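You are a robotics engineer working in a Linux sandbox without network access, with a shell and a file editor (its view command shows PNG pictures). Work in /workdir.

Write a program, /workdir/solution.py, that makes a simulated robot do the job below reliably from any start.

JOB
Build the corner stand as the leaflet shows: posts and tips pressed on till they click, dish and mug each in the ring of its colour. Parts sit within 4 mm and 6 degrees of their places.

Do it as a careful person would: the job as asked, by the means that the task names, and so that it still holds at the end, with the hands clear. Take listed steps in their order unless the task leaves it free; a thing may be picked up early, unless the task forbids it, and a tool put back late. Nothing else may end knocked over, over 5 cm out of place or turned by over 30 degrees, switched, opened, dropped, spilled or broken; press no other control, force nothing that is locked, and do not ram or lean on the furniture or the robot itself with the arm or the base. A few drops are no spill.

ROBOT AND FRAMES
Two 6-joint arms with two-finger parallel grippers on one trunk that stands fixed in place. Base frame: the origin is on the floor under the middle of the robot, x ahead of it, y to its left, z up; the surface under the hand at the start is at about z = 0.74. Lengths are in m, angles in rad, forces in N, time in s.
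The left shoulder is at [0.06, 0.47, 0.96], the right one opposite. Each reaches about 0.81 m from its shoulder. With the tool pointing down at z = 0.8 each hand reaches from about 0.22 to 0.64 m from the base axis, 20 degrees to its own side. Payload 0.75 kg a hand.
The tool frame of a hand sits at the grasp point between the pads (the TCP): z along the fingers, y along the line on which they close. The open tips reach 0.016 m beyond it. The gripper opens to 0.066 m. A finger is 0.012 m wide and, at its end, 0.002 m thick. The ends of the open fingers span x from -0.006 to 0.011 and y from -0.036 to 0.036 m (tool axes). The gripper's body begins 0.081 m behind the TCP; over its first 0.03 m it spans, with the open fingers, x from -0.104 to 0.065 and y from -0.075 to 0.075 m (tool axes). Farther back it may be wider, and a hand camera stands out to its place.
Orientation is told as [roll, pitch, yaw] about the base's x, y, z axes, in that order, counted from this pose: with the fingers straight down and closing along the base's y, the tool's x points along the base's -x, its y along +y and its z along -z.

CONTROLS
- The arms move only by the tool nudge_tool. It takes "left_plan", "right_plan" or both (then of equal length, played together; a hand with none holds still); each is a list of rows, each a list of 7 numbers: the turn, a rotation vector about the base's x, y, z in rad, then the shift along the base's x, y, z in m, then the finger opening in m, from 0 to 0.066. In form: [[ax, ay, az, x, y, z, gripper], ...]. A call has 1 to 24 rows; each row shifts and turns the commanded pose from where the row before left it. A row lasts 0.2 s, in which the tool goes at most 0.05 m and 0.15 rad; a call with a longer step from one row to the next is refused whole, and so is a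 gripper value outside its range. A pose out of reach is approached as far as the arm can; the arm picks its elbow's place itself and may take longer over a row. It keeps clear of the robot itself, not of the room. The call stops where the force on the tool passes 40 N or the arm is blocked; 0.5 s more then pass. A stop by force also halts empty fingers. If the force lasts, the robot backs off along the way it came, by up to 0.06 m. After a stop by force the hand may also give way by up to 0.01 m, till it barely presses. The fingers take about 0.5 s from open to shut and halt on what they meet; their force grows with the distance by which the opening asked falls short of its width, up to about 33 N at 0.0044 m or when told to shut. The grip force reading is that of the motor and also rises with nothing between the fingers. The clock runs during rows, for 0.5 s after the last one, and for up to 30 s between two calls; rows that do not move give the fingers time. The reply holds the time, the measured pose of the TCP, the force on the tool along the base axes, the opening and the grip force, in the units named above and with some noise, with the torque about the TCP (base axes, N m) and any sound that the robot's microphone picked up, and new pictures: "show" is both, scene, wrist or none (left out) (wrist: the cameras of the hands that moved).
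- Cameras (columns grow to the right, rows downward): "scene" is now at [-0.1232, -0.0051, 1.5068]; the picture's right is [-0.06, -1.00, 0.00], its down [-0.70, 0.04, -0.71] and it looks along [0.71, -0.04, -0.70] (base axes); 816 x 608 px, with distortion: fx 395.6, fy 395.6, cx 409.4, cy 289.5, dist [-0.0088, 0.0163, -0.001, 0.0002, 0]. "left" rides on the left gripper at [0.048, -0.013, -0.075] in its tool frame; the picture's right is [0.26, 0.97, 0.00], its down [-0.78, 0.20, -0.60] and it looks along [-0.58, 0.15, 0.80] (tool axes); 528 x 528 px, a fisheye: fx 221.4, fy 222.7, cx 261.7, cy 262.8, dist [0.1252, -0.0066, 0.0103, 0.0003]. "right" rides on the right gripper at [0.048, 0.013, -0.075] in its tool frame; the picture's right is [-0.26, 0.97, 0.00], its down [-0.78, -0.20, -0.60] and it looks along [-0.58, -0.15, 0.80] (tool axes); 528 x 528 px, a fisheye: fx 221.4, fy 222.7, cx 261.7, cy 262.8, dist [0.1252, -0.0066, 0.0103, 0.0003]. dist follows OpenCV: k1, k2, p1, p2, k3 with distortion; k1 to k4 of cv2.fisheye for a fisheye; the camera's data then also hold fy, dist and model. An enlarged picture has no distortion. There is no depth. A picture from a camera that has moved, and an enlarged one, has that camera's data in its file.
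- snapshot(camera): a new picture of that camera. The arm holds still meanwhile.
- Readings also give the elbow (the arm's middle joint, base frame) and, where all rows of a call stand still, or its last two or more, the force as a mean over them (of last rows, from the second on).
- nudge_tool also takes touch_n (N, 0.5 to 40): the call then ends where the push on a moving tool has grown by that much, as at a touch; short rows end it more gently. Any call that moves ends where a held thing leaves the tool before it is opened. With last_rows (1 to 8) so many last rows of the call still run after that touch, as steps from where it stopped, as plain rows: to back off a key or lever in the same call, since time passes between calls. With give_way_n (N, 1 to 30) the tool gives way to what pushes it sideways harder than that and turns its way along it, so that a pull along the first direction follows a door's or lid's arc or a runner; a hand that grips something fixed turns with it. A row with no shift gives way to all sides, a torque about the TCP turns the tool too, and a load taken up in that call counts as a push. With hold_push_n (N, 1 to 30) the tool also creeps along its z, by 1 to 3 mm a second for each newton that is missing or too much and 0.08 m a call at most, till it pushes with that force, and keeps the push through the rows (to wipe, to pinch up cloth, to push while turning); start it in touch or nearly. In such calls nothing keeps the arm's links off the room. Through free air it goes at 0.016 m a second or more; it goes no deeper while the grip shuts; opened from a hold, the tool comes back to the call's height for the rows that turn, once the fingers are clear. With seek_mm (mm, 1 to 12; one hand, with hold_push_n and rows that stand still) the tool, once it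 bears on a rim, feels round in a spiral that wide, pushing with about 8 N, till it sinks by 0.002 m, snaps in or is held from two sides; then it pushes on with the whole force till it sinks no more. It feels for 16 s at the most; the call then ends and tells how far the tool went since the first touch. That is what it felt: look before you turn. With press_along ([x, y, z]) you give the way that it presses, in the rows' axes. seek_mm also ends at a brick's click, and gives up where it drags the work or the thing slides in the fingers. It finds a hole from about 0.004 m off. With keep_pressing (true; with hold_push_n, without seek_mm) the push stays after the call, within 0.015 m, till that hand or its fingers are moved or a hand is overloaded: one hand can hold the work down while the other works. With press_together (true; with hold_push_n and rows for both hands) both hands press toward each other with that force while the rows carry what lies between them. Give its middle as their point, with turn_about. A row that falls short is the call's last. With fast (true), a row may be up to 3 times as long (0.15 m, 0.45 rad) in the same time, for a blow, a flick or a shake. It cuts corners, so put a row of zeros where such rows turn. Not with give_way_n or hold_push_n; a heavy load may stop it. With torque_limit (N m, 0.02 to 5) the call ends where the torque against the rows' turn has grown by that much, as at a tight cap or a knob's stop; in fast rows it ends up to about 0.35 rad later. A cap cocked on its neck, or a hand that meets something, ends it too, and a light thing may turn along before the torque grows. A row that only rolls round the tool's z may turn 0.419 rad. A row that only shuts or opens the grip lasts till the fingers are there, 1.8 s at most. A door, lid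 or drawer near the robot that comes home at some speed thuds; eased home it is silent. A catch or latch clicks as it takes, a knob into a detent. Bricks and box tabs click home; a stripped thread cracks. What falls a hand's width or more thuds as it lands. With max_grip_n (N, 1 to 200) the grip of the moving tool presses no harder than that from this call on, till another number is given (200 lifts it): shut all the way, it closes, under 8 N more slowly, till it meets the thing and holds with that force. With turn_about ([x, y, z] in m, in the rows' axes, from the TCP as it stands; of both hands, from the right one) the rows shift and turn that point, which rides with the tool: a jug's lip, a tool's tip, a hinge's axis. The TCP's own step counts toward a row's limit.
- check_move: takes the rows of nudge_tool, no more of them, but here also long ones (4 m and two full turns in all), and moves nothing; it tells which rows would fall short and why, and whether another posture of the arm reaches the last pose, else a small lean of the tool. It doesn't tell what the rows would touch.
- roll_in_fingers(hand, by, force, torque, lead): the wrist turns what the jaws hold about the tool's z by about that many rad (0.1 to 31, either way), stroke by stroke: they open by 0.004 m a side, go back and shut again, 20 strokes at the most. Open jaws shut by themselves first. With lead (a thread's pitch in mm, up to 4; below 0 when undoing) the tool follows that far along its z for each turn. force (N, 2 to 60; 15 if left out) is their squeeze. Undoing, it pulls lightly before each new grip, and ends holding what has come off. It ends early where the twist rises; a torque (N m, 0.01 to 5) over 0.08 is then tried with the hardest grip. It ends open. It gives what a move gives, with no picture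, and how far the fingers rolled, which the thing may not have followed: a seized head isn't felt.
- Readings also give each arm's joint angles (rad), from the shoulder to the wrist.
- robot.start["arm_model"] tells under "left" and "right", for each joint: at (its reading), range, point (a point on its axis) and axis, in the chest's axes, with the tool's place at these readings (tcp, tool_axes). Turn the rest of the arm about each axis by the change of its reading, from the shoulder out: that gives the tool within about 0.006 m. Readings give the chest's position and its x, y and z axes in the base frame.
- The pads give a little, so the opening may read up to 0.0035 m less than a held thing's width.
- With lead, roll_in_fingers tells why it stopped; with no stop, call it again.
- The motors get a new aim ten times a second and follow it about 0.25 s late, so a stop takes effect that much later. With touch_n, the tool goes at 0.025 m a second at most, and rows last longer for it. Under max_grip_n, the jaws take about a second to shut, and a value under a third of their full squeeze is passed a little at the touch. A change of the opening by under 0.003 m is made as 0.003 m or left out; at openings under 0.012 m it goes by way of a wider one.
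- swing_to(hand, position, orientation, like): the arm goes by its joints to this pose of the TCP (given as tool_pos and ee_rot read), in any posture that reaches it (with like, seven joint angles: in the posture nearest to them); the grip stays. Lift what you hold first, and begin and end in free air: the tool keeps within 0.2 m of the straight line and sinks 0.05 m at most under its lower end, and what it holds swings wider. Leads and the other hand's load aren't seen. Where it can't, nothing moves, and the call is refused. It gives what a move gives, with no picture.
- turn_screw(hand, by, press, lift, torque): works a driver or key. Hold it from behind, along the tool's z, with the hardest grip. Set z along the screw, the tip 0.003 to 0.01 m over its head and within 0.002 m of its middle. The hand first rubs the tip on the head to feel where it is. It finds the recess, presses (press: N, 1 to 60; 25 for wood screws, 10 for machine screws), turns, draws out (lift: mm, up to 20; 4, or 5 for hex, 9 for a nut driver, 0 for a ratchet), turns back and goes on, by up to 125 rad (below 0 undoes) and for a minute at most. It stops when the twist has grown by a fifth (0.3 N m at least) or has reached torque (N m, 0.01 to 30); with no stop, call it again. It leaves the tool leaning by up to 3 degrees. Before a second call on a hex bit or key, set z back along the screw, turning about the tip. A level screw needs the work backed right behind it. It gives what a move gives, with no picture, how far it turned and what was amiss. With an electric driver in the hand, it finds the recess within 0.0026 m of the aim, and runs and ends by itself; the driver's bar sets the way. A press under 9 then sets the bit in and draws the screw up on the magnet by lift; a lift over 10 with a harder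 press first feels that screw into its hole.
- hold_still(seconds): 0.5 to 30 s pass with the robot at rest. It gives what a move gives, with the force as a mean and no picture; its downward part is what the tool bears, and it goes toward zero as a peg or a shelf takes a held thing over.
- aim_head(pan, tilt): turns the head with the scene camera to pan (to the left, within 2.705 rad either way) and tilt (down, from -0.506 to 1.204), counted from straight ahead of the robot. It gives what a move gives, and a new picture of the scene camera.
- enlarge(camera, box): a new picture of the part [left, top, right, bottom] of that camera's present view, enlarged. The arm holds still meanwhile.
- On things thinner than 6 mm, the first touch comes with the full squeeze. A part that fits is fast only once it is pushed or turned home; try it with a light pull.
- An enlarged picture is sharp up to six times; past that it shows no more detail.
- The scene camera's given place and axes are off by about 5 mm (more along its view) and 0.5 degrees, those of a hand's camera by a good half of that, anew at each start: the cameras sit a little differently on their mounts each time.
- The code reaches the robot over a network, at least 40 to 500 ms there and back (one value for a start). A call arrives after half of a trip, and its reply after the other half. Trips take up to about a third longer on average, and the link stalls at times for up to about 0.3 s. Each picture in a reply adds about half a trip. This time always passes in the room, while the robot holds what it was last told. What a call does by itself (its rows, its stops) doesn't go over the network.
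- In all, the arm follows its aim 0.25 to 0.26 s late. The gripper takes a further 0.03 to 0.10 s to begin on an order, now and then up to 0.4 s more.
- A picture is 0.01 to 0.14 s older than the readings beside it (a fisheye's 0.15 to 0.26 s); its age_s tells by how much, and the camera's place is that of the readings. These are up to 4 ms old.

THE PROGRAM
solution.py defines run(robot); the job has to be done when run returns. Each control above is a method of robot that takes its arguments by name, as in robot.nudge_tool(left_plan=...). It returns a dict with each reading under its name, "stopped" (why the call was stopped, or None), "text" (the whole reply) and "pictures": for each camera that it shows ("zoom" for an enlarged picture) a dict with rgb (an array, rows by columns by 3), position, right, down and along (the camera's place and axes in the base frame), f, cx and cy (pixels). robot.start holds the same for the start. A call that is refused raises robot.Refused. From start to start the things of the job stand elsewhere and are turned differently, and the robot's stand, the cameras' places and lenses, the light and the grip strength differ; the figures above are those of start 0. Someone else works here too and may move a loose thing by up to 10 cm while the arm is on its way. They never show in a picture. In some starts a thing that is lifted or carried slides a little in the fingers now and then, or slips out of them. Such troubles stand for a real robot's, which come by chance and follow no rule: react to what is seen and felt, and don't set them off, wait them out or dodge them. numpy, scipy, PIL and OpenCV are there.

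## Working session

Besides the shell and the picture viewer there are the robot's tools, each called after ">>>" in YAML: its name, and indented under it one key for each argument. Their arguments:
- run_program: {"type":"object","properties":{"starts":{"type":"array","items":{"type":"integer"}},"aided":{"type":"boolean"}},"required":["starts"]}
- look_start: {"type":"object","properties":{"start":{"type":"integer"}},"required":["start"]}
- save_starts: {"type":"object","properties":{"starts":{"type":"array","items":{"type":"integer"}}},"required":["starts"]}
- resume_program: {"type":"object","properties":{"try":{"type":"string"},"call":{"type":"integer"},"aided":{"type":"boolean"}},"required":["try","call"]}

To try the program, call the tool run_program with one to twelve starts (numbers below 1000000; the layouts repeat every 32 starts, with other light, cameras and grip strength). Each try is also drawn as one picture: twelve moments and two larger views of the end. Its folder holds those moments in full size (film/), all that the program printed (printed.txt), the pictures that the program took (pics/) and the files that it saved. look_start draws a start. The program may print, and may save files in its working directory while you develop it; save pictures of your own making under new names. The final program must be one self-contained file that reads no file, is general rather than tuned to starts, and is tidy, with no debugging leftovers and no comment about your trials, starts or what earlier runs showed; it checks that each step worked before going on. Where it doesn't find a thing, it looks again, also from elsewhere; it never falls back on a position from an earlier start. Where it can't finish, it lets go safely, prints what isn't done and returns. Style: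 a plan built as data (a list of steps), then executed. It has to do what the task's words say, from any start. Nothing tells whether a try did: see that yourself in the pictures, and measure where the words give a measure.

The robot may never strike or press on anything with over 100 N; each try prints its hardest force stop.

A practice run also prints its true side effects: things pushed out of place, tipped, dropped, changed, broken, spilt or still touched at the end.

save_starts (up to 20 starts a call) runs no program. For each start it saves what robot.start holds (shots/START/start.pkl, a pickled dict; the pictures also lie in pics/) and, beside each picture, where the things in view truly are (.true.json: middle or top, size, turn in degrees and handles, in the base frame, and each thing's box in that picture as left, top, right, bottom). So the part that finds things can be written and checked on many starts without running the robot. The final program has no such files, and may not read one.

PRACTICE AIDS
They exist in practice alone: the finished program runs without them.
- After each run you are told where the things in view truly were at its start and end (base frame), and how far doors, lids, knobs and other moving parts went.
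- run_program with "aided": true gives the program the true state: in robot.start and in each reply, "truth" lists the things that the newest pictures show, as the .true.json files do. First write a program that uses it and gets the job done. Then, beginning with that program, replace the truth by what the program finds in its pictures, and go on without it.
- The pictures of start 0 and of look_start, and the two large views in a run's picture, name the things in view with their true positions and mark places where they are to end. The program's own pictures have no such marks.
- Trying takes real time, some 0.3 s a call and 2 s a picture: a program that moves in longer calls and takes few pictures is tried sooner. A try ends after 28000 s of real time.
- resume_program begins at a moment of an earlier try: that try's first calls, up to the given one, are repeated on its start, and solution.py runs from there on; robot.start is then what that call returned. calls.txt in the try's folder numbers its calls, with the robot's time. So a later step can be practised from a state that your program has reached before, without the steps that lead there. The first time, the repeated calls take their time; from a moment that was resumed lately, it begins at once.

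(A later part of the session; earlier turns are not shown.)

```bash
cd /workdir && cat src/h_job.py
```

```text
# ----------------------------------------------------------------------------
# Handling the parts
# ----------------------------------------------------------------------------

GRIPPED_FORCES = np.arange(3, 19, 2.5)
FUMBLES = 0.0015 * np.array([(0, 0, 0), (0, 0, 0), (1, 0, 0), (-0.5, 0.87, 0), (-0.5, -0.87, 0)])


class Seat(NamedTuple):
    support: Thing
    offset: np.ndarray  # the part's pose in the support's frame
    depth: float
    tight: float

    @property
    def pose(self):
        return self.support.pose @ self.offset

    def misfit(self, part):
        """How far a part's feet are beside and above their places, at most, and how far it leans."""
        offsets = apply(part.pose, feet_of(part)) - apply(self.pose, feet_of(part))
        return norm(offsets[:, :2], axis=1).max(), offsets[:, Z].max(), np.arccos(min(part.pose[2, 2], 1))

    def has_entered(self, part):
        beside, above, _ = self.misfit(part)
        LOG("down", part, self.pose)
        return beside < 0.004 and above < min((self.depth + self.tight) / 2 + 0.0015, self.depth - 0.0017)

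    def holds(self, part):
        beside, above, lean = self.misfit(part)
        LOG("down", part, self.pose)
        return beside < 0.004 and above < self.depth / 2 and lean < 0.06


def feet_of(part):
    """The points by which a part meets its seat."""
    return np.zeros((1, 3)) if part.kind in ROUND else level(PEGS, 0.0)


def held_foot(arm):
    """The middle of the held part's feet, in the tool's frame."""
    return apply(inv(arm.pose) @ arm.held.pose, feet_of(arm.held).mean(0))


def resting(frame, height):
    """The nearest upright pose at a height."""
    return pose((*frame[:2, 3], height), swing(frame[:3, Z], UP) @ frame[:3, :3])


class Hands:
    """What the two arms do with a part; each move is aimed and checked with the cameras."""

    def __init__(self, scene):
        self.scene, self.arms = scene, scene.arms

    def terrain(self, arm):
        return Terrain([thing for thing in self.scene.things if thing is not arm.held])

    def travel(self, arm, goal):
        arm.follow(self.terrain(arm).path(arm, goal, arm.gap if arm.held else arm.opening))

    def park(self, arm):
        """Takes an arm out of the way of the other one and of the head's camera."""
        place = np.array([0.3, 0.55 * arm.side, 1.04])
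        if norm(arm.pose[:3, 3] - place) > 0.05:
            self.travel(arm, pose(place) @ leaning(arm.heading(place), 0.3))

    def take_turn(self, arm):
        self.park(self.arms[arm is self.arms[0]])

    def view_from(self, arm, spot):
        """Holds an arm's camera over a spot on the table, and looks."""
        self.take_turn(arm)
        goals = raised(pose((*spot, TABLE_TOP)) @ leaning(arm.heading(np.r_[spot, 0]), 0.15), np.arange(0.19, 0.36, 0.04))
        room = self.terrain(arm).room(arm, arm.joints_for(goals, JOINT_LOW[2]), arm.opening, 0.03)
        self.travel(arm, goals[np.argmax(room > 0.03)] if room.max() > 0.03 else goals[-1])
        return self.scene.look(arm)

    def pick(self, route):
        arm, part = route.arm, route.part
        grasp = inv(part.pose) @ route.tool

        def over(height):
            return raised(part.pose @ grasp, height)

        close = part.middle[Z] + 0.014
        self.take_turn(arm)
        arm.opening = opening_for(route.width)
        self.travel(arm, over(close + 0.05))
        for height in (close, close / 2):
            self.scene.look(arm, part)
            arm.move(over(height), stride=0.015)
        arm.settle(over(close / 2), np.zeros(3), across=0.0015, tries=2)
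        arm.move(over(0), stride=0.01)
        arm.settle(over(0), np.zeros(3), across=0.001, tries=3)
        LOG("grasp", arm, part, grasp)
        arm.grip(0.0)
        if not -0.004 < arm.gap - route.width < 0.003 or arm.gap < 0.001:
            raise Trouble(f"the fingers did not close on the {part.kind}")
        part.pose = pose(-(inv(arm.pose) @ over(0))[Y, 3] * arm.pose[:3, Y]) @ part.pose
        part.holder, arm.held = arm.hand, part
        if part.kind == "post" and not part.lies and 0.003 < part.place[Z] - TABLE_TOP < 0.01:
            self.scene.things.append(Thing("tray pin", pose(part.place)))
        arm.move(raised(arm.pose, 0.025), stride=0.007)

    def let_go(self, arm, support=None):
        """Takes off the pressure, opens the fingers and lifts them clear."""
        part, arm.held = arm.held, None
        part.holder = support
        arm.press(arm.pose, np.zeros(3), [0])
        arm.grip(opening_for(arm.gap))
        arm.move(raised(arm.pose, max(part.corners[:, Z].max() - arm.pose[2, 3], 0) + 0.035), stride=0.01)

    def put_down(self, arm, frame, fall):
        part = arm.held
        self.travel(arm, arm.bringing(frame, fall + 0.04))
        self.scene.look(arm, part)
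        arm.move(arm.bringing(frame, fall + 0.012))
        self.scene.look(arm, part)
        arm.settle(arm.bringing(frame, fall + 0.008), apply(inv(arm.pose), part.centre), across=0.003, angle=0.015)
        arm.move(arm.bringing(frame, fall - 0.002), stride=0.005, free=False)
        part.pose = pose((part.place - frame[:3, 3]) * (1, 1, 0)) @ frame
        self.let_go(arm)

    def enter(self, arm, seat):
        """Lowers the held part over its peg or into its ring, as far as it goes freely."""
        part, arm.clicked = arm.held, False
        self.travel(arm, arm.bringing(seat.pose, seat.depth + 0.035))
        self.scene.look(arm, part, seat.support)
        for fumble in pose(FUMBLES):
            for height in (0.014, 0.007):
                arm.move(arm.bringing(seat.pose, seat.depth + height), stride=0.01)
                self.scene.look(arm, part, seat.support)
            goal, foot = fumble @ arm.bringing(seat.pose, seat.tight), held_foot(arm)
            arm.settle(raised(goal, seat.depth - seat.tight + 0.004), foot, angle=0.025 if part.kind in ROUND else 0.009, tries=5)
            LOG("hover", arm, part, seat.pose)
            arm.move(pose(apply(goal, foot) - apply(arm.pose, foot)) @ arm.pose, stride=0.005, free=False)
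            arm.press(arm.pose, foot, [1.5])
            if part.kind == "tip":
                self.start_tip(arm, seat)
            elif not arm.clicked:
                self.scene.look(arm, part, seat.support)
            if arm.clicked or seat.has_entered(part):
                return
        raise Trouble(f"the {part.kind} does not go down onto its seat")

    def press_in_grip(self, arm, seat, forces):
        """Sets the held part straight on its peg, and presses on it unless it has clicked."""
        goal, foot = arm.bringing(seat.pose, 0), held_foot(arm)
        if not arm.clicked:
            arm.press(pose(apply(arm.pose, foot) - apply(goal, foot)) @ goal, foot, forces)

    def start_tip(self, arm, seat):
        """Presses a held tip just so far that it stays on: a harder push would cock it in the fingers."""
        for forces in GRIPPED_FORCES[:3], *zip(GRIPPED_FORCES[3:], GRIPPED_FORCES[3:]):
            self.press_in_grip(arm, seat, forces)
            with contextlib.suppress(Trouble):  # too little of the tip shows by now: it is taken to be where the hand is
                self.scene.look(arm, support=seat.support)
            beside, above, _ = seat.misfit(arm.held)
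            if arm.clicked or above < seat.tight + 0.0003 or beside > 0.004:
                return

    def set_in(self, arm, seat):
        """Puts the held part on a seat that takes no push; it then belongs to the seat's support."""
        part = arm.held
        self.enter(arm, seat)
        self.let_go(arm)
        part.pose = resting(part.pose, seat.pose[2, 3])
        self.scene.look(arm, part, seat.support)
        if not seat.holds(part):
            raise Trouble(f"the {part.kind} does not sit in its place")
        part.pose, part.holder, part.home = resting(part.pose, seat.pose[2, 3]), seat.support, True

    def press_on(self, arm, seat):
        """Puts the held part on its peg, and presses it down as far as can be done in the grip."""
        part, entered = arm.held, False
        try:
            self.enter(arm, seat)
            entered = True
            if part.kind == "post":
                self.press_in_grip(arm, seat, GRIPPED_FORCES)
        finally:
            if entered or arm.clicked or seat.has_entered(part):  # it is never lifted: it would take a shelf up with it
                part.pose = raised(seat.pose, 0 if arm.clicked else seat.tight)
                try:
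                    self.let_go(arm, seat.support)
                finally:
                    part.fast, part.home = arm.clicked, arm.clicked and part.kind == "post"  # a tip may click cocked

    def press_home(self, part, seat):
        """Presses on a part with the flat side of a finger till it has clicked and stands straight."""
        route = Planner(self.scene, part, seat.pose, leniency=0.5).push()
        if np.isinf(route.cost):
            raise Trouble(f"no arm can press on the {part.kind}")
        arm, push = route.arm, inv(seat.pose) @ route.tool
        pad = apply(inv(push), 2 * part.middle)
        LOG("push", route)
        self.take_turn(arm)
        arm.opening, arm.clicked = 0.0, part.fast
        self.travel(arm, raised(route.tool, 0.03))
        self.scene.look(arm, part, seat.support)
        for again in (False, True, True):
            touch = raised(seat.pose @ push, max(seat.misfit(part)[1], 0))
            arm.move(raised(touch, 0.009), stride=0.01)
            arm.settle(raised(touch, 0.007), pad, across=0.0015, tries=2)
            try:
                arm.move(touch, stride=0.005, free=False)
                arm.press(touch, pad, [6])
                arm.press(seat.pose @ push, pad, np.arange(8, 37, 4.0), least=32)
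                arm.press(arm.pose, pad, [0])
                arm.move(raised(arm.pose, 0.025), stride=0.01)
            finally:
                part.fast = arm.clicked
            part.pose = seat.pose if part.fast else part.pose
            self.scene.look(arm, part, seat.support)
            if part.fast and (again or seat.holds(part)):
                break
        if not part.fast:
            raise Trouble(f"the {part.kind} did not click")
        part.pose, part.home = seat.pose, True

    def get_clear(self):
        """Frees and parks both arms; a part that has slipped out of the fingers is forgotten."""
        for arm in self.arms:
            arm.rest()
            if arm.held and arm.gap < 0.001:
                self.scene.things.remove(arm.held)
                arm.held = None
            if not arm.held and arm.opening < 0.01:
                arm.grip(min(arm.gap + 0.015, OPEN))
            self.park(arm)


# ----------------------------------------------------------------------------
# The job
# ----------------------------------------------------------------------------

class Step(NamedTuple):
    part: str       # what is put on
    support: str    # the part that carries it
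    place: tuple    # in the support's frame
    depth: float    # how far it goes down over a peg or into a ring
    tight: float    # how much of that takes a firm push, which ends in a click

    def __str__(self):
        return f"{self.part} on the {self.support}"


def leaflet_plan():
    """The leaflet's steps in order."""
    return [*[Step("post", "base", (*peg, SLAB_TOP), depth=0.012, tight=0.001) for peg in PEGS],
            Step("soap shelf", "base", (0, 0, SLAB_TOP + POST_RISE), depth=0.009, tight=0),
            Step("dish", "soap shelf", (*RING, SHELF_FLOOR), depth=0.006, tight=0),
            *[Step("post", "soap shelf", (*peg, STUD_FOOT), depth=0.012, tight=0.001) for peg in PEGS],
            Step("mug shelf", "soap shelf", (0, 0, STUD_FOOT + POST_RISE), depth=0.009, tight=0),
            *[Step("tip", "mug shelf", (*peg, STUD_FOOT), depth=0.009, tight=0.005) for peg in PEGS],
            Step("mug", "mug shelf", (*RING, SHELF_FLOOR), depth=0.006, tight=0)]


NEAR_VIEWPOINTS, FAR_VIEWPOINTS = np.array([(0.4, 0.27), (0.38, 0.06)]), np.array([(0.58, 0.08), (0.62, 0.32)])
MOVES_PER_STEP = 14
KEEP_OUT = [turned("room", [(0.09, 0), (0.09, 0.01), (0, 0.01)])]


class Builder:
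    """Carries out a plan: again and again it takes up the first step that is not done."""

    def __init__(self, robot, plan):
        self.scene = Scene(robot, [Arm(robot, name) for name in ("left", "right")])
        self.hands, self.arms, self.plan = Hands(self.scene), self.scene.arms, plan
        self.troubles = (Trouble, robot.Refused, np.linalg.LinAlgError)
        self.prepared, self.ghosts, self.set_aside, self.misses = False, (), [], 0

    def look_around(self, viewpoints):
        """Looks from the hands' cameras, which also shows how the arms truly stand."""
        for arm, spot in itertools.product(self.arms, viewpoints):
            self.scene.search(self.hands.view_from(arm, spot * (1, arm.side)))

    def prepare(self):
        for arm in self.arms:
            self.hands.park(arm)
        self.scene.aim_head()
        for arm in self.arms:
            self.scene.calibrate_camera(arm)
        self.scene.survey()
        self.scene.survey(zoom=2 if any(map(self.scene.missing, STOCK)) else 1)
        self.look_around(NEAR_VIEWPOINTS)
        self.scene.floors.append(FLAT)
        self.prepared = True

    def take_stock(self, zoom=1):
        self.hands.get_clear()
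        self.scene.survey(zoom)

    def part_at(self, step):
        """The part that has been put on a step's seat, if any."""
        return next((part for part in self.scene.of_kind(step.part) if part.holder and part.holder.kind == step.support
                     and norm(apply(part.holder.pose, step.place) - part.place) < 0.01), None)

    def to_do(self):
        return [step for step in self.plan if not ((part := self.part_at(step)) and part.home)]

    def next_step_for(self, kind):
        return next((step for step in self.to_do() if step.part == kind), None)

    def support_of(self, step):
        """The part that carries a step's seat, or a ghost of it in its place if it is not there yet."""
        if earlier := self.next_step_for(step.support):
            return Thing(step.support, self.support_of(earlier).pose @ pose(earlier.place))
        if self.scene.missing(step.support):
            raise Trouble(f"the {step.support} is not to be seen")
        return self.scene.of_kind(step.support)[0]

    def planner(self, part, ghosts=(), leniency=0.0):
        step = self.next_step_for(part.kind)
        return Planner(self.scene, part, self.support_of(step).pose @ pose(step.place), ghosts, leniency)

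    def early_route(self):
        """A route away for a part that the growing stand would hem in."""
        for part in self.scene.loose(*ROUND):
            support = self.support_of(self.next_step_for(part.kind))
            if (support not in self.scene.things and self.set_aside.count(part) < 2
                    and norm((part.centre - support.centre)[:2]) < 2 * support.size):
                planner = self.planner(part, [support], leniency=0.5)
                if planner.hemmed_in() and np.isfinite((route := planner.relayed()).cost):
                    return route
        return None

    def own_route(self, step):
        """The best route of a part to a step's seat; parts that stand round the dish go first."""
        seat = apply(self.support_of(step).pose, step.place)
        parts = self.scene.loose(step.part)
        parts = [part for part in parts if norm(part.place - seat) < 0.02] or parts
        for leniency in (0.0, 0.8):
            planners = [self.planner(part, leniency=leniency) for part in parts]
            routes = [planner.straight() for planner in planners]
            if cheapest(routes).cost > RELAY_COST + 3:
                routes += [planner.relayed() for planner in planners]
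            best = min(routes, key=lambda route: route.cost + sum(25 * norm(route.part.place - dish.place)
                                                                  for dish in self.scene.loose("dish")))
            if np.isfinite(best.cost):
                return best
        return None

    def clearing_route(self, step):
        """A route away for the nearest part that may be in the way of a step's own."""
        pairs = [(norm(other.centre - part.centre), part, other) for part in self.scene.loose(step.part)
                 for other in self.scene.loose(*ROUND) if other is not part]
        for distance, part, other in sorted(pairs, key=lambda pair: pair[0]):
            if distance < 0.06 + part.size + other.size:
                route = self.planner(other, [Thing("keep out", pose(part.centre), KEEP_OUT)], leniency=0.5).relayed()
                if np.isfinite(route.cost):
                    return route
        return None

    def fetch(self, step):
        """Picks up the part that is to move next."""
        for look_again in (lambda: self.take_stock(zoom=2), lambda: self.look_around(NEAR_VIEWPOINTS),
                           lambda: self.look_around(FAR_VIEWPOINTS)):
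            if not self.scene.loose(step.part) or self.scene.missing("base"):
                look_again()
        if not self.scene.loose(step.part):
            raise Trouble(f"no loose {step.part} is to be seen")
        route = self.early_route() or self.own_route(step) or self.clearing_route(step)
        if not route:
            for part in self.scene.loose(step.part):
                self.scene.doubt(part)
            raise Trouble(f"no arm can take a {step.part} to its seat")
        LOG("route", step, route)
        self.hands.pick(route)
        self.ghosts, self.misses = route.ghosts, 0
        self.set_aside += [route.part] * bool(route.ghosts)

    def deliver(self, arm, step):
        """Takes the held part to its seat, or to a stop: on its way there, out of the way, or to be gripped anew."""
        to_seat = step is not None and arm.held.kind == step.part and not self.ghosts and self.misses < 3
        self.misses += 1
        frame, fall = self.planner(arm.held, self.ghosts).place(arm, to_seat)
        LOG("deliver", arm, frame, fall is None)
        if fall is None:
            support = self.support_of(step)
            fit_on = self.hands.press_on if step.tight else self.hands.set_in
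            fit_on(arm, Seat(support, inv(support.pose) @ frame, step.depth, step.tight))
        else:
            self.hands.put_down(arm, frame, fall)

    def holding_arm(self):
        return next((arm for arm in self.arms if arm.held), None)

    def carry_out(self, step):
        """Makes one move toward a step; after the last step it looks at the whole once more."""
        if not self.prepared:
            self.prepare()
        if not self.part_at(step):
            if not self.holding_arm():
                self.fetch(step)
            self.deliver(self.holding_arm(), step)
        if (part := self.part_at(step)) and not part.home:
            self.hands.press_home(part, Seat(part.holder, pose(step.place), step.depth, step.tight))
        if not self.to_do():
            self.take_stock()

    def attempt(self, action, *arguments):
        """Does an action, and tells whether it went without trouble."""
        try:
            action(*arguments)
        except self.troubles as trouble:
            print(f"Trouble: {trouble}")
            return False
        return True

    def build(self):
        moves = collections.Counter()
        while (to_do := self.to_do()) and moves[to_do[0]] < MOVES_PER_STEP:
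            LOG("state", self)
            moves[to_do[0]] += 1
            if self.attempt(self.carry_out, to_do[0]):
                for arm in self.arms:
                    arm.bad_postures.clear()
            else:
                for arm in self.arms:
                    arm.bad_postures.append(arm.joints)
                self.attempt(self.take_stock)
        for _ in range(3):
            if self.holding_arm():
                self.attempt(self.deliver, self.holding_arm(), None)
            self.attempt(self.hands.get_clear)
        print("Not done: " + ", ".join(map(str, to_do)) if to_do else "The stand is built.")


def run(robot):
    Builder(robot, leaflet_plan()).build()
```

>>> run_program:
  starts: [20,26,29,30,1,5,3,17]
  aided: true

```text
start 20: the program ran to its end; ended at 539 s after 304 calls; force stops 0; side effects: none; picture: runs/036_start20/film.png
truly, at the start (base frame, m): marble stand base middle [0.504, 0.155, 0.756], turned -109.0 degrees; soap shelf middle [0.406, 0.367, 0.759], turned -90.0 degrees; mug shelf middle [0.576, 0.367, 0.758], turned -90.0 degrees; round soap dish middle [0.614, -0.064, 0.757], turned -4.0 degrees; tooth mug middle [0.707, -0.168, 0.777], turned -72.0 degrees; bamboo post middle [0.519, -0.073, 0.792], turned -90.0 degrees; bamboo post middle [0.519, -0.128, 0.792], turned -90.0 degrees; bamboo post middle [0.518, -0.183, 0.792], turned -90.0 degrees; bamboo post middle [0.454, -0.073, 0.792], turned -90.0 degrees; bamboo post middle [0.454, -0.128, 0.792], turned -90.0 degrees; bamboo post middle [0.453, -0.183, 0.792], turned -90.0 degrees; post tip middle [0.443, 0.002, 0.751], turned 86.0 degrees; post tip middle [0.355, -0.045, 0.756], turned 168.0 degrees; post tip middle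 [0.363, -0.168, 0.756], turned 153.0 degrees; black post tray middle [0.484, -0.128, 0.747], turned -90.0 degrees; black shelf tray middle [0.491, 0.367, 0.745], turned -90.0 degrees
truly, at the end (base frame, m): marble stand base middle [0.504, 0.155, 0.756], turned -109.0 degrees; soap shelf middle [0.406, 0.367, 0.759], turned -90.0 degrees; mug shelf middle [0.576, 0.367, 0.758], turned -90.0 degrees; round soap dish middle [0.614, -0.064, 0.757], turned -4.0 degrees; tooth mug middle [0.707, -0.168, 0.777], turned -72.0 degrees; bamboo post middle [0.379, 0.073, 0.787], turned -1.0 degrees; bamboo post middle [0.519, -0.128, 0.792], turned -90.0 degrees; bamboo post middle [0.518, -0.183, 0.792], turned -90.0 degrees; bamboo post middle [0.392, 0.01, 0.787], turned 147.0 degrees; bamboo post middle [0.454, -0.128, 0.792], turned -90.0 degrees; bamboo post middle [0.453, -0.183, 0.792], turned -90.0 degrees; post tip middle [0.443, 0.002, 0.751], turned 86.0 degrees; post tip middle [0.355, -0.045, 0.756], turned 168.0 degrees; post tip middle [0.363, -0.168, 0.756], turned 153.0 degrees; black shelf tray middle [0.491, 0.367, 0.745], turned -90.0 degrees
Trouble: the left camera does not show the things near it where expected
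Trouble: the left camera does not show the things near it where expected
Trouble: the left camera does not show the things near it where expected
Trouble: the left camera does not show the base where expected
Trouble: the left camera does not show the things near it where expected
Trouble: the left camera does not show the things near it where expected
Trouble: the left camera does not show the things near it where expected
Trouble: the left camera does not show the things near it where expected
Trouble: the left camera does not show the things near it where expected
Trouble: the left camera does not show the things near it where expected
Trouble: the left camera does not show the things near it where expected
Not done: post on the base, post on the base, post on the base, soap shelf on the base, dish on the soap shelf, post on the soap shelf, post on the soap shelf, post on the soap shelf, mug shelf on the soap shelf, tip on the mug shelf, tip on the mug shelf, tip on the mug shelf, mug on the mug shelf

start 26: the program ran to its end; ended at 1050 s after 684 calls; force stops 0; side effects: none; picture: runs/036_start26/film.png
truly, at the start (base frame, m): marble stand base middle [0.495, 0.076, 0.756], turned -104.0 degrees; soap shelf middle [0.407, 0.318, 0.759], turned -91.0 degrees; mug shelf middle [0.577, 0.313, 0.758], turned -91.0 degrees; round soap dish middle [0.598, -0.169, 0.757], turned -170.0 degrees; tooth mug middle [0.735, -0.181, 0.777], turned 27.0 degrees; bamboo post middle [0.53, -0.105, 0.792], turned -90.0 degrees; bamboo post middle [0.53, -0.16, 0.792], turned -90.0 degrees; bamboo post middle [0.53, -0.215, 0.792], turned -90.0 degrees; bamboo post middle [0.465, -0.105, 0.792], turned -90.0 degrees; bamboo post middle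 [0.465, -0.16, 0.792], turned -90.0 degrees; bamboo post middle [0.465, -0.215, 0.792], turned -90.0 degrees; post tip middle [0.386, -0.085, 0.756], turned 0.0 degrees; post tip middle [0.58, -0.043, 0.751], turned 164.0 degrees; post tip middle [0.421, -0.179, 0.756], turned 105.0 degrees; black post tray middle [0.495, -0.16, 0.747], turned -90.0 degrees; black shelf tray middle [0.492, 0.315, 0.745], turned -91.0 degrees
truly, at the end (base frame, m): marble stand base middle [0.495, 0.076, 0.756], turned -104.0 degrees; soap shelf middle [0.494, 0.076, 0.86], turned -104.0 degrees; mug shelf middle [0.495, 0.076, 0.96], turned -104.0 degrees; round soap dish middle [0.501, 0.081, 0.871], turned 160.0 degrees; tooth mug middle [0.503, 0.081, 0.999], turned 29.0 degrees; bamboo post middle [0.456, 0.143, 0.909], turned -134.0 degrees; bamboo post middle [0.457, 0.143, 0.807], turned -132.0 degrees; bamboo post middle [0.537, 0.011, 0.807], turned -165.0 degrees; bamboo post middle [0.536, 0.011, 0.909], turned 32.0 degrees; post tip middle [0.562, 0.117, 0.975], turned 28.0 degrees; post tip middle [0.456, 0.143, 0.975], turned 77.0 degrees; post tip middle [0.536, 0.011, 0.975], turned -133.0 degrees; black shelf tray middle [0.492, 0.315, 0.745], turned -91.0 degrees
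The stand is built.

start 29: the program ran to its end; ended at 1340 s after 774 calls; force stops 0; side effects: none; picture: runs/036_start29/film.png
truly, at the start (base frame, m): marble stand base middle [0.421, 0.097, 0.756], turned -80.0 degrees; soap shelf middle [0.347, 0.309, 0.759], turned -94.0 degrees; mug shelf middle [0.517, 0.297, 0.758], turned -94.0 degrees; round soap dish middle [0.563, -0.117, 0.757], turned -90.0 degrees; tooth mug middle [0.552, -0.191, 0.782], turned -112.0 degrees; bamboo post middle [0.48, -0.105, 0.792], turned -90.0 degrees; bamboo post middle [0.48, -0.16, 0.792], turned -90.0 degrees; bamboo post middle [0.48, -0.215, 0.792], turned -90.0 degrees; bamboo post middle [0.415, -0.105, 0.792], turned -90.0 degrees; bamboo post middle [0.415, -0.16, 0.792], turned -90.0 degrees; bamboo post middle [0.415, -0.215, 0.792], turned -90.0 degrees; post tip middle [0.377, -0.202, 0.756], turned -129.0 degrees; post tip middle [0.287, -0.055, 0.751], turned 94.0 degrees; post tip middle [0.483, -0.041, 0.751], turned 25.0 degrees; black post tray middle [0.445, -0.16, 0.747], turned -90.0 degrees; black shelf tray middle [0.432, 0.303, 0.745], turned -94.0 degrees
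truly, at the end (base frame, m): marble stand base middle [0.421, 0.097, 0.756], turned -80.0 degrees; soap shelf middle [0.421, 0.097, 0.86], turned -80.0 degrees; mug shelf middle [0.421, 0.097, 0.96], turned -80.0 degrees; round soap dish middle [0.426, 0.105, 0.871], turned -21.0 degrees; tooth mug middle [0.426, 0.103, 0.999], turned -15.0 degrees; bamboo post middle [0.485, 0.054, 0.807], turned -1.0 degrees; bamboo post middle [0.36, 0.143, 0.807], turned -104.0 degrees; bamboo post middle [0.36, 0.143, 0.909], turned 38.0 degrees; bamboo post middle [0.486, 0.054, 0.909], turned 54.0 degrees; post tip middle [0.486, 0.055, 0.975], turned 16.0 degrees; post tip middle [0.467, 0.162, 0.975], turned 134.0 degrees; post tip middle [0.359, 0.143, 0.975], turned -42.0 degrees; black shelf tray middle [0.432, 0.303, 0.745], turned -94.0 degrees
The stand is built.

start 30: the program ran to its end; ended at 1501 s after 811 calls; force stops 0; side effects: none; picture: runs/036_start30/film.png
truly, at the start (base frame, m): marble stand base middle [0.483, 0.147, 0.756], turned -96.0 degrees; soap shelf middle [0.398, 0.355, 0.759], turned -94.0 degrees; mug shelf middle [0.568, 0.344, 0.758], turned -94.0 degrees; round soap dish middle [0.593, -0.084, 0.757], turned -173.0 degrees; tooth mug middle [0.613, -0.153, 0.782], turned -90.0 degrees; bamboo post middle [0.53, -0.055, 0.792], turned -90.0 degrees; bamboo post middle [0.53, -0.11, 0.792], turned -90.0 degrees; bamboo post middle [0.53, -0.165, 0.792], turned -90.0 degrees; bamboo post middle [0.465, -0.055, 0.792], turned -90.0 degrees; bamboo post middle [0.465, -0.11, 0.792], turned -90.0 degrees; bamboo post middle [0.465, -0.165, 0.792], turned -90.0 degrees; post tip middle [0.357, -0.062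, 0.756], turned 95.0 degrees; post tip middle [0.545, 0.009, 0.751], turned -166.0 degrees; post tip middle [0.485, 0.016, 0.749], turned 170.0 degrees; black post tray middle [0.495, -0.11, 0.747], turned -90.0 degrees; black shelf tray middle [0.483, 0.35, 0.745], turned -94.0 degrees
truly, at the end (base frame, m): marble stand base middle [0.483, 0.147, 0.756], turned -96.0 degrees; soap shelf middle [0.482, 0.146, 0.86], turned -96.0 degrees; mug shelf middle [0.482, 0.146, 0.96], turned -95.0 degrees; round soap dish middle [0.49, 0.153, 0.871], turned 151.0 degrees; tooth mug middle [0.487, 0.153, 0.999], turned -49.0 degrees; bamboo post middle [0.533, 0.088, 0.807], turned -125.0 degrees; bamboo post middle [0.533, 0.088, 0.909], turned -139.0 degrees; bamboo post middle [0.436, 0.208, 0.807], turned -172.0 degrees; bamboo post middle [0.435, 0.207, 0.909], turned 174.0 degrees; post tip middle [0.435, 0.207, 0.975], turned 105.0 degrees; post tip middle [0.543, 0.197, 0.975], turned -169.0 degrees; post tip middle [0.533, 0.089, 0.975], turned 121.0 degrees; black shelf tray middle [0.483, 0.35, 0.745], turned -94.0 degrees
Trouble: the left camera does not show the mug shelf where expected
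The stand is built.

start 1: the program ran to its end; ended at 1339 s after 756 calls; force stops 1, the hardest at 41 N; side effects: none; picture: runs/036_start1/film.png
truly, at the start (base frame, m): marble stand base middle [0.416, 0.098, 0.756], turned -92.0 degrees; soap shelf middle [0.346, 0.3, 0.759], turned -90.0 degrees; mug shelf middle [0.516, 0.301, 0.758], turned -90.0 degrees; round soap dish middle [0.644, -0.24, 0.752], turned -125.0 degrees; tooth mug middle [0.54, -0.179, 0.782], turned -33.0 degrees; bamboo post middle [0.475, -0.125, 0.792], turned -92.0 degrees; bamboo post middle [0.473, -0.18, 0.792], turned -92.0 degrees; bamboo post middle [0.472, -0.235, 0.792], turned -92.0 degrees; bamboo post middle [0.41, -0.123, 0.792], turned -92.0 degrees; bamboo post middle [0.408, -0.178, 0.792], turned -92.0 degrees; bamboo post middle [0.407, -0.233, 0.792], turned -92.0 degrees; post tip middle [0.39, -0.049, 0.751], turned -67.0 degrees; post tip middle [0.296, -0.057, 0.751], turned 66.0 degrees; post tip middle [0.364, -0.196, 0.756], turned 75.0 degrees; black post tray middle [0.438, -0.179, 0.747], turned -92.0 degrees; black shelf tray middle [0.431, 0.301, 0.745], turned -90.0 degrees
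truly, at the end (base frame, m): marble stand base middle [0.415, 0.097, 0.756], turned -90.0 degrees; soap shelf middle [0.415, 0.097, 0.86], turned -90.0 degrees; mug shelf middle [0.415, 0.097, 0.96], turned -90.0 degrees; round soap dish middle [0.421, 0.104, 0.871], turned -116.0 degrees; tooth mug middle [0.421, 0.105, 0.999], turned 73.0 degrees; bamboo post middle [0.362, 0.153, 0.807], turned 14.0 degrees; bamboo post middle [0.471, 0.044, 0.909], turned 13.0 degrees; bamboo post middle [0.471, 0.044, 0.807], turned 179.0 degrees; bamboo post middle [0.471, 0.153, 0.807], turned -152.0 degrees; bamboo post middle [0.471, 0.153, 0.909], turned 46.0 degrees; bamboo post middle [0.362, 0.153, 0.909], turned 73.0 degrees; post tip middle [0.471, 0.045, 0.975], turned -142.0 degrees; post tip middle [0.471, 0.154, 0.975], turned 112.0 degrees; post tip middle [0.362, 0.153, 0.975], turned 152.0 degrees; black shelf tray middle [0.431, 0.301, 0.745], turned -90.0 degrees
Trouble: the left arm stopped: stopped in row 3 (left hand): the force on the tool passed its limit at 41 N (the readings are from after the stop); the commanded pose is now the measured one
The stand is built.

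start 5: the program ran to its end; ended at 1137 s after 741 calls; force stops 0; side effects: none; picture: runs/036_start5/film.png
truly, at the start (base frame, m): marble stand base middle [0.426, 0.139, 0.756], turned -85.0 degrees; soap shelf middle [0.366, 0.357, 0.759], turned -88.0 degrees; mug shelf middle [0.536, 0.364, 0.758], turned -88.0 degrees; round soap dish middle [0.563, -0.067, 0.757], turned -90.0 degrees; tooth mug middle [0.531, -0.144, 0.782], turned 175.0 degrees; bamboo post middle [0.48, -0.055, 0.792], turned -90.0 degrees; bamboo post middle [0.48, -0.11, 0.792], turned -90.0 degrees; bamboo post middle [0.48, -0.165, 0.792], turned -90.0 degrees; bamboo post middle [0.415, -0.055, 0.792], turned -90.0 degrees; bamboo post middle [0.415, -0.11, 0.792], turned -90.0 degrees; bamboo post middle [0.415, -0.165, 0.792], turned -90.0 degrees; post tip middle [0.483, 0.015, 0.751], turned 82.0 degrees; post tip middle [0.3, 0.012, 0.751], turned 97.0 degrees; post tip middle [0.426, 0.01, 0.751], turned -148.0 degrees; black post tray middle [0.445, -0.11, 0.747], turned -90.0 degrees; black shelf tray middle [0.451, 0.361, 0.745], turned -88.0 degrees
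truly, at the end (base frame, m): marble stand base middle [0.426, 0.139, 0.756], turned -85.0 degrees; soap shelf middle [0.426, 0.139, 0.86], turned -85.0 degrees; mug shelf middle [0.425, 0.139, 0.96], turned -85.0 degrees; round soap dish middle [0.431, 0.146, 0.871], turned 13.0 degrees; tooth mug middle [0.431, 0.146, 0.999], turned -105.0 degrees; bamboo post middle [0.368, 0.19, 0.909], turned 6.0 degrees; bamboo post middle [0.486, 0.091, 0.807], turned -71.0 degrees; bamboo post middle [0.369, 0.191, 0.807], turned 169.0 degrees; bamboo post middle [0.486, 0.091, 0.909], turned 37.0 degrees; post tip middle [0.476, 0.2, 0.975], turned 73.0 degrees; post tip middle [0.486, 0.091, 0.975], turned 42.0 degrees; post tip middle [0.367, 0.19, 0.975], turned -172.0 degrees; black shelf tray middle [0.451, 0.361, 0.745], turned -88.0 degrees
The stand is built.

start 3: the program ran to its end; ended at 1083 s after 667 calls; force stops 0; side effects: none; picture: runs/036_start3/film.png
truly, at the start (base frame, m): marble stand base middle [0.416, 0.199, 0.756], turned -76.0 degrees; soap shelf middle [0.367, 0.415, 0.759], turned -87.0 degrees; mug shelf middle [0.536, 0.424, 0.758], turned -87.0 degrees; round soap dish middle [0.563, -0.017, 0.757], turned -90.0 degrees; tooth mug middle [0.7, -0.077, 0.777], turned 25.0 degrees; bamboo post middle [0.48, -0.005, 0.792], turned -90.0 degrees; bamboo post middle [0.48, -0.06, 0.792], turned -90.0 degrees; bamboo post middle [0.48, -0.115, 0.792], turned -90.0 degrees; bamboo post middle [0.415, -0.005, 0.792], turned -90.0 degrees; bamboo post middle [0.415, -0.06, 0.792], turned -90.0 degrees; bamboo post middle [0.415, -0.115, 0.792], turned -90.0 degrees; post tip middle [0.359, -0.096, 0.756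], turned -170.0 degrees; post tip middle [0.477, 0.05, 0.751], turned 93.0 degrees; post tip middle [0.288, -0.031, 0.756], turned -168.0 degrees; black post tray middle [0.445, -0.06, 0.747], turned -90.0 degrees; black shelf tray middle [0.452, 0.419, 0.745], turned -87.0 degrees
truly, at the end (base frame, m): marble stand base middle [0.416, 0.199, 0.756], turned -76.0 degrees; soap shelf middle [0.416, 0.2, 0.86], turned -76.0 degrees; mug shelf middle [0.416, 0.2, 0.96], turned -76.0 degrees; round soap dish middle [0.419, 0.208, 0.871], turned 49.0 degrees; tooth mug middle [0.42, 0.208, 0.999], turned -20.0 degrees; bamboo post middle [0.351, 0.241, 0.807], turned 75.0 degrees; bamboo post middle [0.351, 0.241, 0.909], turned 58.0 degrees; bamboo post middle [0.484, 0.162, 0.807], turned -61.0 degrees; bamboo post middle [0.483, 0.162, 0.909], turned -47.0 degrees; post tip middle [0.483, 0.162, 0.975], turned -170.0 degrees; post tip middle [0.351, 0.242, 0.975], turned 138.0 degrees; post tip middle [0.457, 0.268, 0.975], turned -138.0 degrees; black shelf tray middle [0.452, 0.419, 0.745], turned -87.0 degrees
The stand is built.

start 17: the program ran to its end; ended at 2300 s after 1217 calls; force stops 0; side effects: none; picture: runs/036_start17/film.png
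truly, at the start (base frame, m): marble stand base middle [0.487, 0.084, 0.756], turned -112.0 degrees; soap shelf middle [0.398, 0.297, 0.759], turned -85.0 degrees; mug shelf middle [0.567, 0.313, 0.758], turned -85.0 degrees; round soap dish middle [0.603, -0.119, 0.757], turned -88.0 degrees; tooth mug middle [0.605, -0.205, 0.782], turned -88.0 degrees; bamboo post middle [0.519, -0.11, 0.792], turned -88.0 degrees; bamboo post middle [0.521, -0.165, 0.792], turned -88.0 degrees; bamboo post middle [0.523, -0.22, 0.792], turned -88.0 degrees; bamboo post middle [0.454, -0.111, 0.792], turned -88.0 degrees; bamboo post middle [0.456, -0.166, 0.792], turned -88.0 degrees; bamboo post middle [0.458, -0.221, 0.792], turned -88.0 degrees; post tip middle [0.38, -0.035, 0.751], turned 93.0 degrees; post tip middle [0.332, -0.197, 0.756], turned -94.0 degrees; post tip middle [0.492, -0.041, 0.751], turned -40.0 degrees; black post tray middle [0.486, -0.166, 0.747], turned -88.0 degrees; black shelf tray middle [0.482, 0.305, 0.745], turned -85.0 degrees
truly, at the end (base frame, m): marble stand base middle [0.487, 0.084, 0.756], turned -111.0 degrees; soap shelf middle [0.487, 0.084, 0.86], turned -111.0 degrees; mug shelf middle [0.488, 0.084, 0.96], turned -111.0 degrees; round soap dish middle [0.496, 0.089, 0.871], turned -93.0 degrees; tooth mug middle [0.605, -0.205, 0.782], turned -88.0 degrees; bamboo post middle [0.52, 0.014, 0.807], turned -23.0 degrees; bamboo post middle [0.458, 0.155, 0.909], turned 15.0 degrees; bamboo post middle [0.458, 0.155, 0.807], turned -139.0 degrees; bamboo post middle [0.521, 0.014, 0.909], turned -178.0 degrees; post tip middle [0.513, 0.016, 0.978], turned 113.0 degrees; post tip middle [0.511, 0.05, 0.971], turned -37.0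 degrees; post tip middle [0.56, 0.117, 0.975], turned -29.0 degrees; black shelf tray middle [0.482, 0.305, 0.745], turned -85.0 degrees
Trouble: the tip did not click
Trouble: the left camera does not show the tip where expected
Trouble: the right camera does not show the tip where expected
Trouble: the right camera does not show the tip where expected
Trouble: the right camera does not show the tip where expected
Trouble: the tip is another way round
Trouble: the right camera does not show the mug shelf where expected
Trouble: the tip is another way round
Trouble: the right camera does not show the things near it where expected
Trouble: the right camera does not show the mug shelf where expected
Trouble: the left camera does not show the tip where expected
Trouble: the tip did not click
Not done: tip on the mug shelf, tip on the mug shelf, mug on the mug shelf
```

```bash
cd /workdir && cat src/f_scene.py
```

```text
# ----------------------------------------------------------------------------
# What is where
# ----------------------------------------------------------------------------

REACH_LOW, REACH_HIGH = np.array([0.17, -0.7]), np.array([0.87, 0.85])
CAMERA_DOUBT, ON_PEG_DOUBT = spread(0.005, 0.01), spread(0.0006, 0.06, height=0.002)
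LOOK_ALIKES = [("tray",), ("leaflet",), FLAT, ("post",), ("mug",), ("dish",), ("tip",)]
SEEN, PLAIN = 0.35, 0.55  # the likeness of a thing that is taken to be there, and of one that is plain to see


def attitudes_of(kind):
    """Lists of the ways in which a thing may rest, the usual ones first."""
    if kind == "tray":
        return [upright(kind, 60)[:30]]
    if kind == "leaflet":
        return [about(Z, np.linspace(-0.4, 0.4, 11))]
    if kind not in ROUND:
        return [upright(kind, 40)]
    if kind == "tip":
        return [[pose(), *lying(kind, 12)], [spun(Thing(kind, pose()), (0, np.pi, 0))]]
    return [[pose()]] + ([lying(kind, 32)] if kind in LYING_RADIUS else [])


def sliding(thing, shift):
    """The covariance of a thing that may have slid on what it rests on; a lying post may have an end on something."""
    rise = shift / 2 if thing.kind == "post" and thing.lies else 1e-5
    yaw = 1e-5 if thing.kind in ROUND and not thing.lies else shift / thing.size
    return spread(shift, rise / thing.size, rise, yaw)


def spun(thing, rotation):
    """A thing's pose after a turn about its middle."""
    return pose(thing.centre, turn(rotation)) @ pose(-thing.centre) @ thing.pose


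def overlapping(low, high, count):
    """Some spans that overlap and together reach from low to high."""
    marks = np.linspace(low, high, 2 * count + 2)
    return zip(marks[0::2], marks[3::2])


def overlaps(thing, others):
    """Whether a thing would stand where one of the others is."""
    spots = thing.centre[:2] + thing.size * DISC
    spots = spots[heights([thing], spots)[1] >= 0]
    return (heights(others, spots)[0] > thing.corners[:, Z].min() + 0.004).mean() > 0.08


class Scene:
    """The things on the table, as the cameras have seen them."""

    def __init__(self, robot, arms):
        self.robot, self.arms = robot, arms
        self.table = Thing("table", pose((0.4, 0.08, TABLE_TOP)))
        self.things = [self.table]
        self.head = Rig(camera_pose(robot.start["pictures"]["scene"]))
        self.floors = [("table", "tray")]  # the kinds of things on which a round part may rest
        self.doubted = []  # places at which a hand's camera did not show what was expected

    @property
    def bodies(self):
        """The things and the arms."""
        return self.things + [body for arm in self.arms for body in (arm.hand, arm.limbs)]

    def of_kind(self, *kinds):
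        return [thing for thing in self.things if thing.kind in kinds]

    def loose(self, *kinds):
        return [thing for thing in self.of_kind(*kinds) if not thing.holder]

    def missing(self, kind):
        return STOCK[kind] - len(self.of_kind(kind))

    def work_area(self):
        """The near right and the far left corner of the part of the table that the arms can reach."""
        corners = self.table.corners[:, :2]
        return np.maximum(corners.min(0) + 0.01, REACH_LOW), np.minimum(corners.max(0) - 0.01, REACH_HIGH)

    def in_work_area(self, points):
        low, high = self.work_area()
        return ((points[:, :2] > low) & (points[:, :2] < high)).all(1)

    def aim_head(self):
        x, y, z = np.r_[np.mean(self.work_area(), axis=0), TABLE_TOP] - self.head.pose[:3, 3]
        reply = self.robot.aim_head(pan=float(np.arctan2(y, x)), tilt=float(np.arctan2(-z, np.hypot(x, y))))
        self.head.pose = camera_pose(reply["pictures"]["scene"])

    def view(self, arm=None, points=None):
        """A new picture by an arm's camera or else the head's, enlarged round some points if they are given."""
        camera, *carrier = (arm.name, arm.hand, arm.camera.pose) if arm else ("scene", self.head)
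        if points is None:
            reply = self.robot.snapshot(camera=camera)
        else:
            whole = View(self.robot.start["pictures"][camera], *carrier)
            pixels = whole.project(points)
            size = whole.size * np.clip((np.ptp(pixels, axis=0) / whole.size).max() * 1.1, 1 / 6, 0.9)
            corner = np.clip((pixels.min(0) + pixels.max(0) - size) / 2, 0, whole.size - size)
            reply = self.robot.enlarge(camera=camera, box=[int(side) for side in (*corner, *(corner + size))])
        for listener in self.arms:
            listener.listen(reply)
        return View(reply["pictures"][camera if points is None else "zoom"], *carrier)

    def calibrate_camera(self, arm):
        """Finds how the camera sits on the hand, from where it shows the open fingertips."""
        pictures = [self.robot.start["pictures"][arm.name], self.robot.snapshot(camera=arm.name)["pictures"][arm.name]]
        views = [View(picture, arm.camera) for picture in pictures]
        fingers = Thing("fingers", pose(), fingertips(OPEN, "finger"))
        things = [fingers, Thing("backdrop", pose(), [box((-5, 5), (-5, 5), (0.3, 0.4), "paper")])]
        start, doubt = arm.camera.pose, spread(0.003, 0.004)
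        hunt(views, things, [fingers], arm.camera, doubt)
        fit(views, things, [fingers], {arm.camera: doubt / 4}, (4, 3, 3), {arm.camera: start})
        LOG("camera", arm.name, twist_between(start, arm.camera.pose), likeness(views, things, [fingers]))

    def landmarks(self):
        return [thing for thing in self.of_kind(*STOCK) if thing.kind != "leaflet" and not thing.in_hand]

    def refine(self, views, head_doubt):
        """Lays all known things on the head's pictures, and so finds how the head truly stands."""
        landmarks = self.landmarks()
        fit(views, self.bodies, landmarks,
            {self.head: head_doubt, **{thing: sliding(thing, 0.01) for thing in landmarks if not thing.holder}})

    def survey(self, zoom=1):
        """Checks from the head that every thing is where it was, and looks for those that are not."""
        tiles = itertools.product(*map(overlapping, *self.work_area(), (zoom, 4 * zoom)))
        views = [self.view(), *[self.view(points=level(list(itertools.product(*tile)), TABLE_TOP)) for tile in tiles]]
        if self.landmarks():
            self.follow_stand(views)
            self.refine(views, CAMERA_DOUBT / 25)
        for thing in filter(self.is_free, self.landmarks()):
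            quality, share = self.sighting(views, thing)
            LOG("recheck", thing, quality, share)
            if quality < (1.3 * SEEN if thing.kind == "tray" else SEEN / 2) and share > 0.4:
                self.things.remove(thing)
        self.search(views)

    def follow_stand(self, views):
        """Finds the stand again, with all that is on it, if it has been moved."""
        for base in self.of_kind("base"):
            parts = [thing for thing in self.things if thing.moves_with(base)]
            before, best = base.pose, likeness(views, self.bodies, parts)[0]
            if best < SEEN:
                for shift in (0.05, 0.015):
                    hunt(views[:1], self.bodies, parts, base, spread(shift, 1e-4, 1e-4, 4 * shift))
                if likeness(views, self.bodies, parts)[0] < best:
                    move_body(base, twist_between(base.pose, before), self.things)

    def sighting(self, views, thing):
        """The likeness of a thing to these views, and the share of its outline that nothing hides."""
        bodies = self.bodies + [thing] * (thing not in self.things)
        quality, count = likeness(views, bodies, [thing])
        quality *= colouring(max(views, key=lambda view: view.detail(thing.centre)), bodies, thing)
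        return quality, count / (likeness(views, [self.table, thing], [thing])[1] + 1)

    def search(self, views):
        """Looks in these views for the things whose places are not known."""
        from_head = views[0].rig is self.head
        for kinds in LOOK_ALIKES if from_head else LOOK_ALIKES[2:]:
            floors = self.floors if kinds[0] in ROUND else [("table",)] if "tray" in kinds else self.floors[:1]
            for attitudes in attitudes_of(kinds[0]):
                if not any(map(self.missing, kinds)):
                    break

                def guess(scanned):
                    return [thing for floor in floors for thing in self.guesses(kinds, attitudes, self.of_kind(*floor), scanned)]

                shown, guesses = views, guess(views[1:] if from_head and kinds[0] in ROUND else views[:1])
                if from_head and "tip" in kinds and self.arms:
                    shown = self.close_ups(guesses)
                    guesses = guess(shown)
                self.find(kinds, shown, guesses)
                if from_head and kinds[0] in ("tray", "base"):
                    self.refine(views, CAMERA_DOUBT)
                if "tray" in kinds:
                    self.settle_trays()

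    def settle_trays(self):
        """Places the table by the trays, and forgets the parts that were taken to rest lower than a tray's floor."""
        trays = self.of_kind("tray")
        if not self.missing("tray"):
            self.table.pose = pose(np.mean([tray.place for tray in trays], axis=0))
        for part in self.loose(*PARTS):
            if self.is_free(part) and overlaps(part, trays):
                self.things.remove(part)

    def is_free(self, thing):
        """Whether a thing is not clicked fast and carries nothing."""
        return not thing.fast and not any(other.holder is thing for other in self.things)

    def close_ups(self, things):
        views = []
        for thing in things:
            if not any(view.shows(view.project(thing.centre), 60) for view in views):
                views.append(self.view(points=thing.centre[None]))
        return views

    def guesses(self, kinds, attitudes, floors, views):
        """Things at the poses at which a quick scan of the views finds their outline best."""
        kind, count = kinds[0], 2 * sum(map(self.missing, kinds)) + 4
        scanned = [guess for view in views for guess in scan(view, self.bodies, floors, kind, attitudes, self.in_work_area)]
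        chosen, places = [], 0
        for score, frame in sorted(scanned, key=lambda guess: -guess[0]):
            thing = Thing(kind, frame)
            near = [other for other in chosen if norm(other.centre - thing.centre) < 0.35 * thing.size + 0.005]
            if places == count or score < SEEN / 2:
                break
            if (len(near) < 4 and all(norm(twist_between(other.pose, frame)[3:]) > 0.7 for other in near)
                    and (kind not in ROUND or self.in_work_area(thing.corners).all())):
                chosen.append(thing)
                places += not near
        return chosen

    def find(self, kinds, views, guesses):
        """Adds the best matches among some guesses for the missing things of kinds that have the same outline."""
        candidates = [Thing(kind, guess.pose) for guess in guesses for kind in kinds if self.missing(kind)]
        for thing in candidates:
            self.slide_to_fit(views, thing)

        def merit(thing):
            others = self.of_kind("tray") if thing.kind == "tray" else self.of_kind(*PARTS, "leaflet")
            if not self.missing(thing.kind) or overlaps(thing, others):
                return 0
            quality, share = self.sighting(views, thing)
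            return quality * min(1, 2 * share) * 0.6 ** self.doubts(thing)

        while candidates:
            merits = {thing: merit(thing) for thing in candidates}
            best = max(merits, key=merits.get)
            LOG("found", best.kind, merits[best], best, False, sorted(merits.values())[::-1])
            if merits[best] < (0.7 * SEEN if best.kind == "tray" else SEEN):
                return
            self.things.append(best)
            candidates = [thing for thing in candidates if thing is not best and merits[thing] > SEEN / 2]

    def slide_to_fit(self, views, thing, arm=None):
        """Slides a resting thing, or one that an arm holds, to where it fits the views best; gives its likeness there."""
        bodies = self.bodies + [thing] * (thing not in self.things)
        doubt = arm.looseness if arm else functools.partial(sliding, thing)
        hunt(views, bodies, [thing], thing, doubt(0.002 + 0.06 * thing.size), 0.25)
        fit(views, bodies, [thing], {thing: doubt(0.004)}, (5, 3))
        return likeness(views, bodies, [thing])[0]

    def choose_way_round(self, views, part, other_ways, arm=None):
        """Takes a part to be another way round than thought, if that fits the views clearly better."""
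        fits = []
        for frame in [part.pose, *other_ways]:
            part.pose = frame
            fits.append((self.slide_to_fit(views, part, arm), part.pose))
        LOG("ways", np.round([fitted[0] for fitted in fits], 2))
        best = max(fits, key=lambda fitted: fitted[0])
        part.pose = (best if best[0] > max(fits[0][0] + 0.1, PLAIN) else fits[0])[1]

    def doubts(self, thing):
        return sum(norm(thing.centre - place) < 0.008 for place in self.doubted)

    def doubt(self, thing):
        """Notes that a thing may not be where it was seen; a small one on the table is then looked for anew."""
        self.doubted.append(thing.centre)
        if thing.kind in ROUND and not thing.holder and thing.corners[:, Z].min() < TABLE_TOP + 0.01:
            self.things.remove(thing)

    def look(self, arm, part=None, support=None):
        """Finds from an arm's camera where its hand truly is, and where the things near it are.

        The part is the one that the hand is about to take, holds or has let go. Unless it stands on the table,
        the head's camera looks at it from a second side.
        """
        arm.rest()
        views = [self.view(arm)]
        landmarks = [thing for thing in self.landmarks() if norm(thing.centre - views[0].eye) < 0.35 + thing.size]
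        starts = {body: body.pose for body in (self.head, *self.bodies)}
        priors = {arm.hand: arm.doubt(), **{thing: sliding(thing, 0.0015) for thing in landmarks if not thing.holder}}
        hunt(views, self.bodies, landmarks, arm.hand, 2 * arm.doubt())
        if part and (support or part.in_hand or part.lies):
            views.append(self.view(points=np.vstack([thing.corners for thing in (part, support) if thing])))
            priors[self.head] = CAMERA_DOUBT / 10
            if support and support.holder:
                priors[support] = sliding(support, 0.0005)
            fit(views, self.bodies, [thing for thing in landmarks if thing is not part], priors, (6,), starts)
        if part:
            priors[part] = self.hunt_held(views, arm) if part.in_hand else self.hunt_resting(views, part, support)
        subjects = landmarks + [part] * (part not in (None, *landmarks))
        doubts = fit(views, self.bodies, subjects, priors,
                     starts={body: frame for body, frame in starts.items() if body is not part})
        LOG("look", self, arm, part, views, subjects, starts,
            (likeness(views[:1], self.bodies, landmarks)[0], likeness(views, self.bodies, [part])[0] if part else 1))
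        unseen = self.unseen(views, landmarks, part, support)
        # What is only seen in passing keeps the place that the head found for it.
        updated = [] if unseen else [arm.hand, part, support and support.root]
        for body, frame in starts.items():
            if body is self.head or not any(body.moves_with(other) for other in updated):
                body.pose = frame
        if unseen:
            raise Trouble(f"the {arm.name} camera does not show the {unseen} where expected")
        arm.learn(doubts[arm.hand] + spread(0.0004, 0.002))
        if part and part.pose[:3, Z] @ starts[part][:3, Z] < 0.9:
            raise Trouble(f"the {part.kind} is another way round")
        return views

    def hunt_held(self, views, arm):
        """Finds a held part again if it has slid in the fingers, and gives the covariance of its pose."""
        part, slide = arm.held, 0.001
        for reach in (0.003, 0.01):
            expected, before = part.pose, likeness(views, self.bodies, [part])[0]
            if reach > 0.003 and before > SEEN:
                break
            hunt(views, self.bodies, [part], part, arm.looseness(reach))
            if likeness(views, self.bodies, [part])[0] > before + 0.15:
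                slide = 0.003
            else:
                part.pose = expected
        if part.kind == "tip" and likeness(views, self.bodies, [part])[0] < 0.6:
            self.choose_way_round(views, part, [spun(part, k * np.pi / 2 * arm.pose[:3, Y]) for k in (1, 2, 3)], arm)
        return arm.looseness(slide)

    def hunt_resting(self, views, part, support):
        """Finds a resting part, and which way round a lying one is; gives the covariance of its pose."""
        doubt = ON_PEG_DOUBT if part.holder else spread(0.002, 0.03) if support else sliding(part, 0.004)
        hunt(views, self.bodies, [part], part, doubt)
        if part.kind == "tip" and not support:
            floor = part.centre - (LYING_RADIUS["tip"] if part.lies else part.middle[Z]) * UP
            self.choose_way_round(views, part, pose(floor) @ np.concatenate(attitudes_of("tip")))
        elif part.lies:
            self.choose_way_round(views, part, [spun(part, np.pi * UP)])
        return doubt

    def unseen(self, views, landmarks, part, support):
        """Names what the views ought to show and do not; away from the table the other parts do not matter."""
        quality, count = likeness(views[:1], self.bodies, [thing for thing in landmarks
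                                                           if not support or thing.root is support.root])
        if quality < SEEN and (count > 40 or not support):
            return "things near it"
        others = [thing for thing in landmarks if not (support or thing.holder or self.doubts(thing))]
        for thing in filter(None, [part, support, *others]):
            quality, count = likeness(views, self.bodies, [thing])
            if thing is part:
                gone = quality < (SEEN / 2 if support or part.in_hand else SEEN)
            else:
                gone = count > 40 and quality < (SEEN if thing is support else SEEN / 4)
            if gone:
                self.doubt(thing)
                return thing.kind
        return None
```

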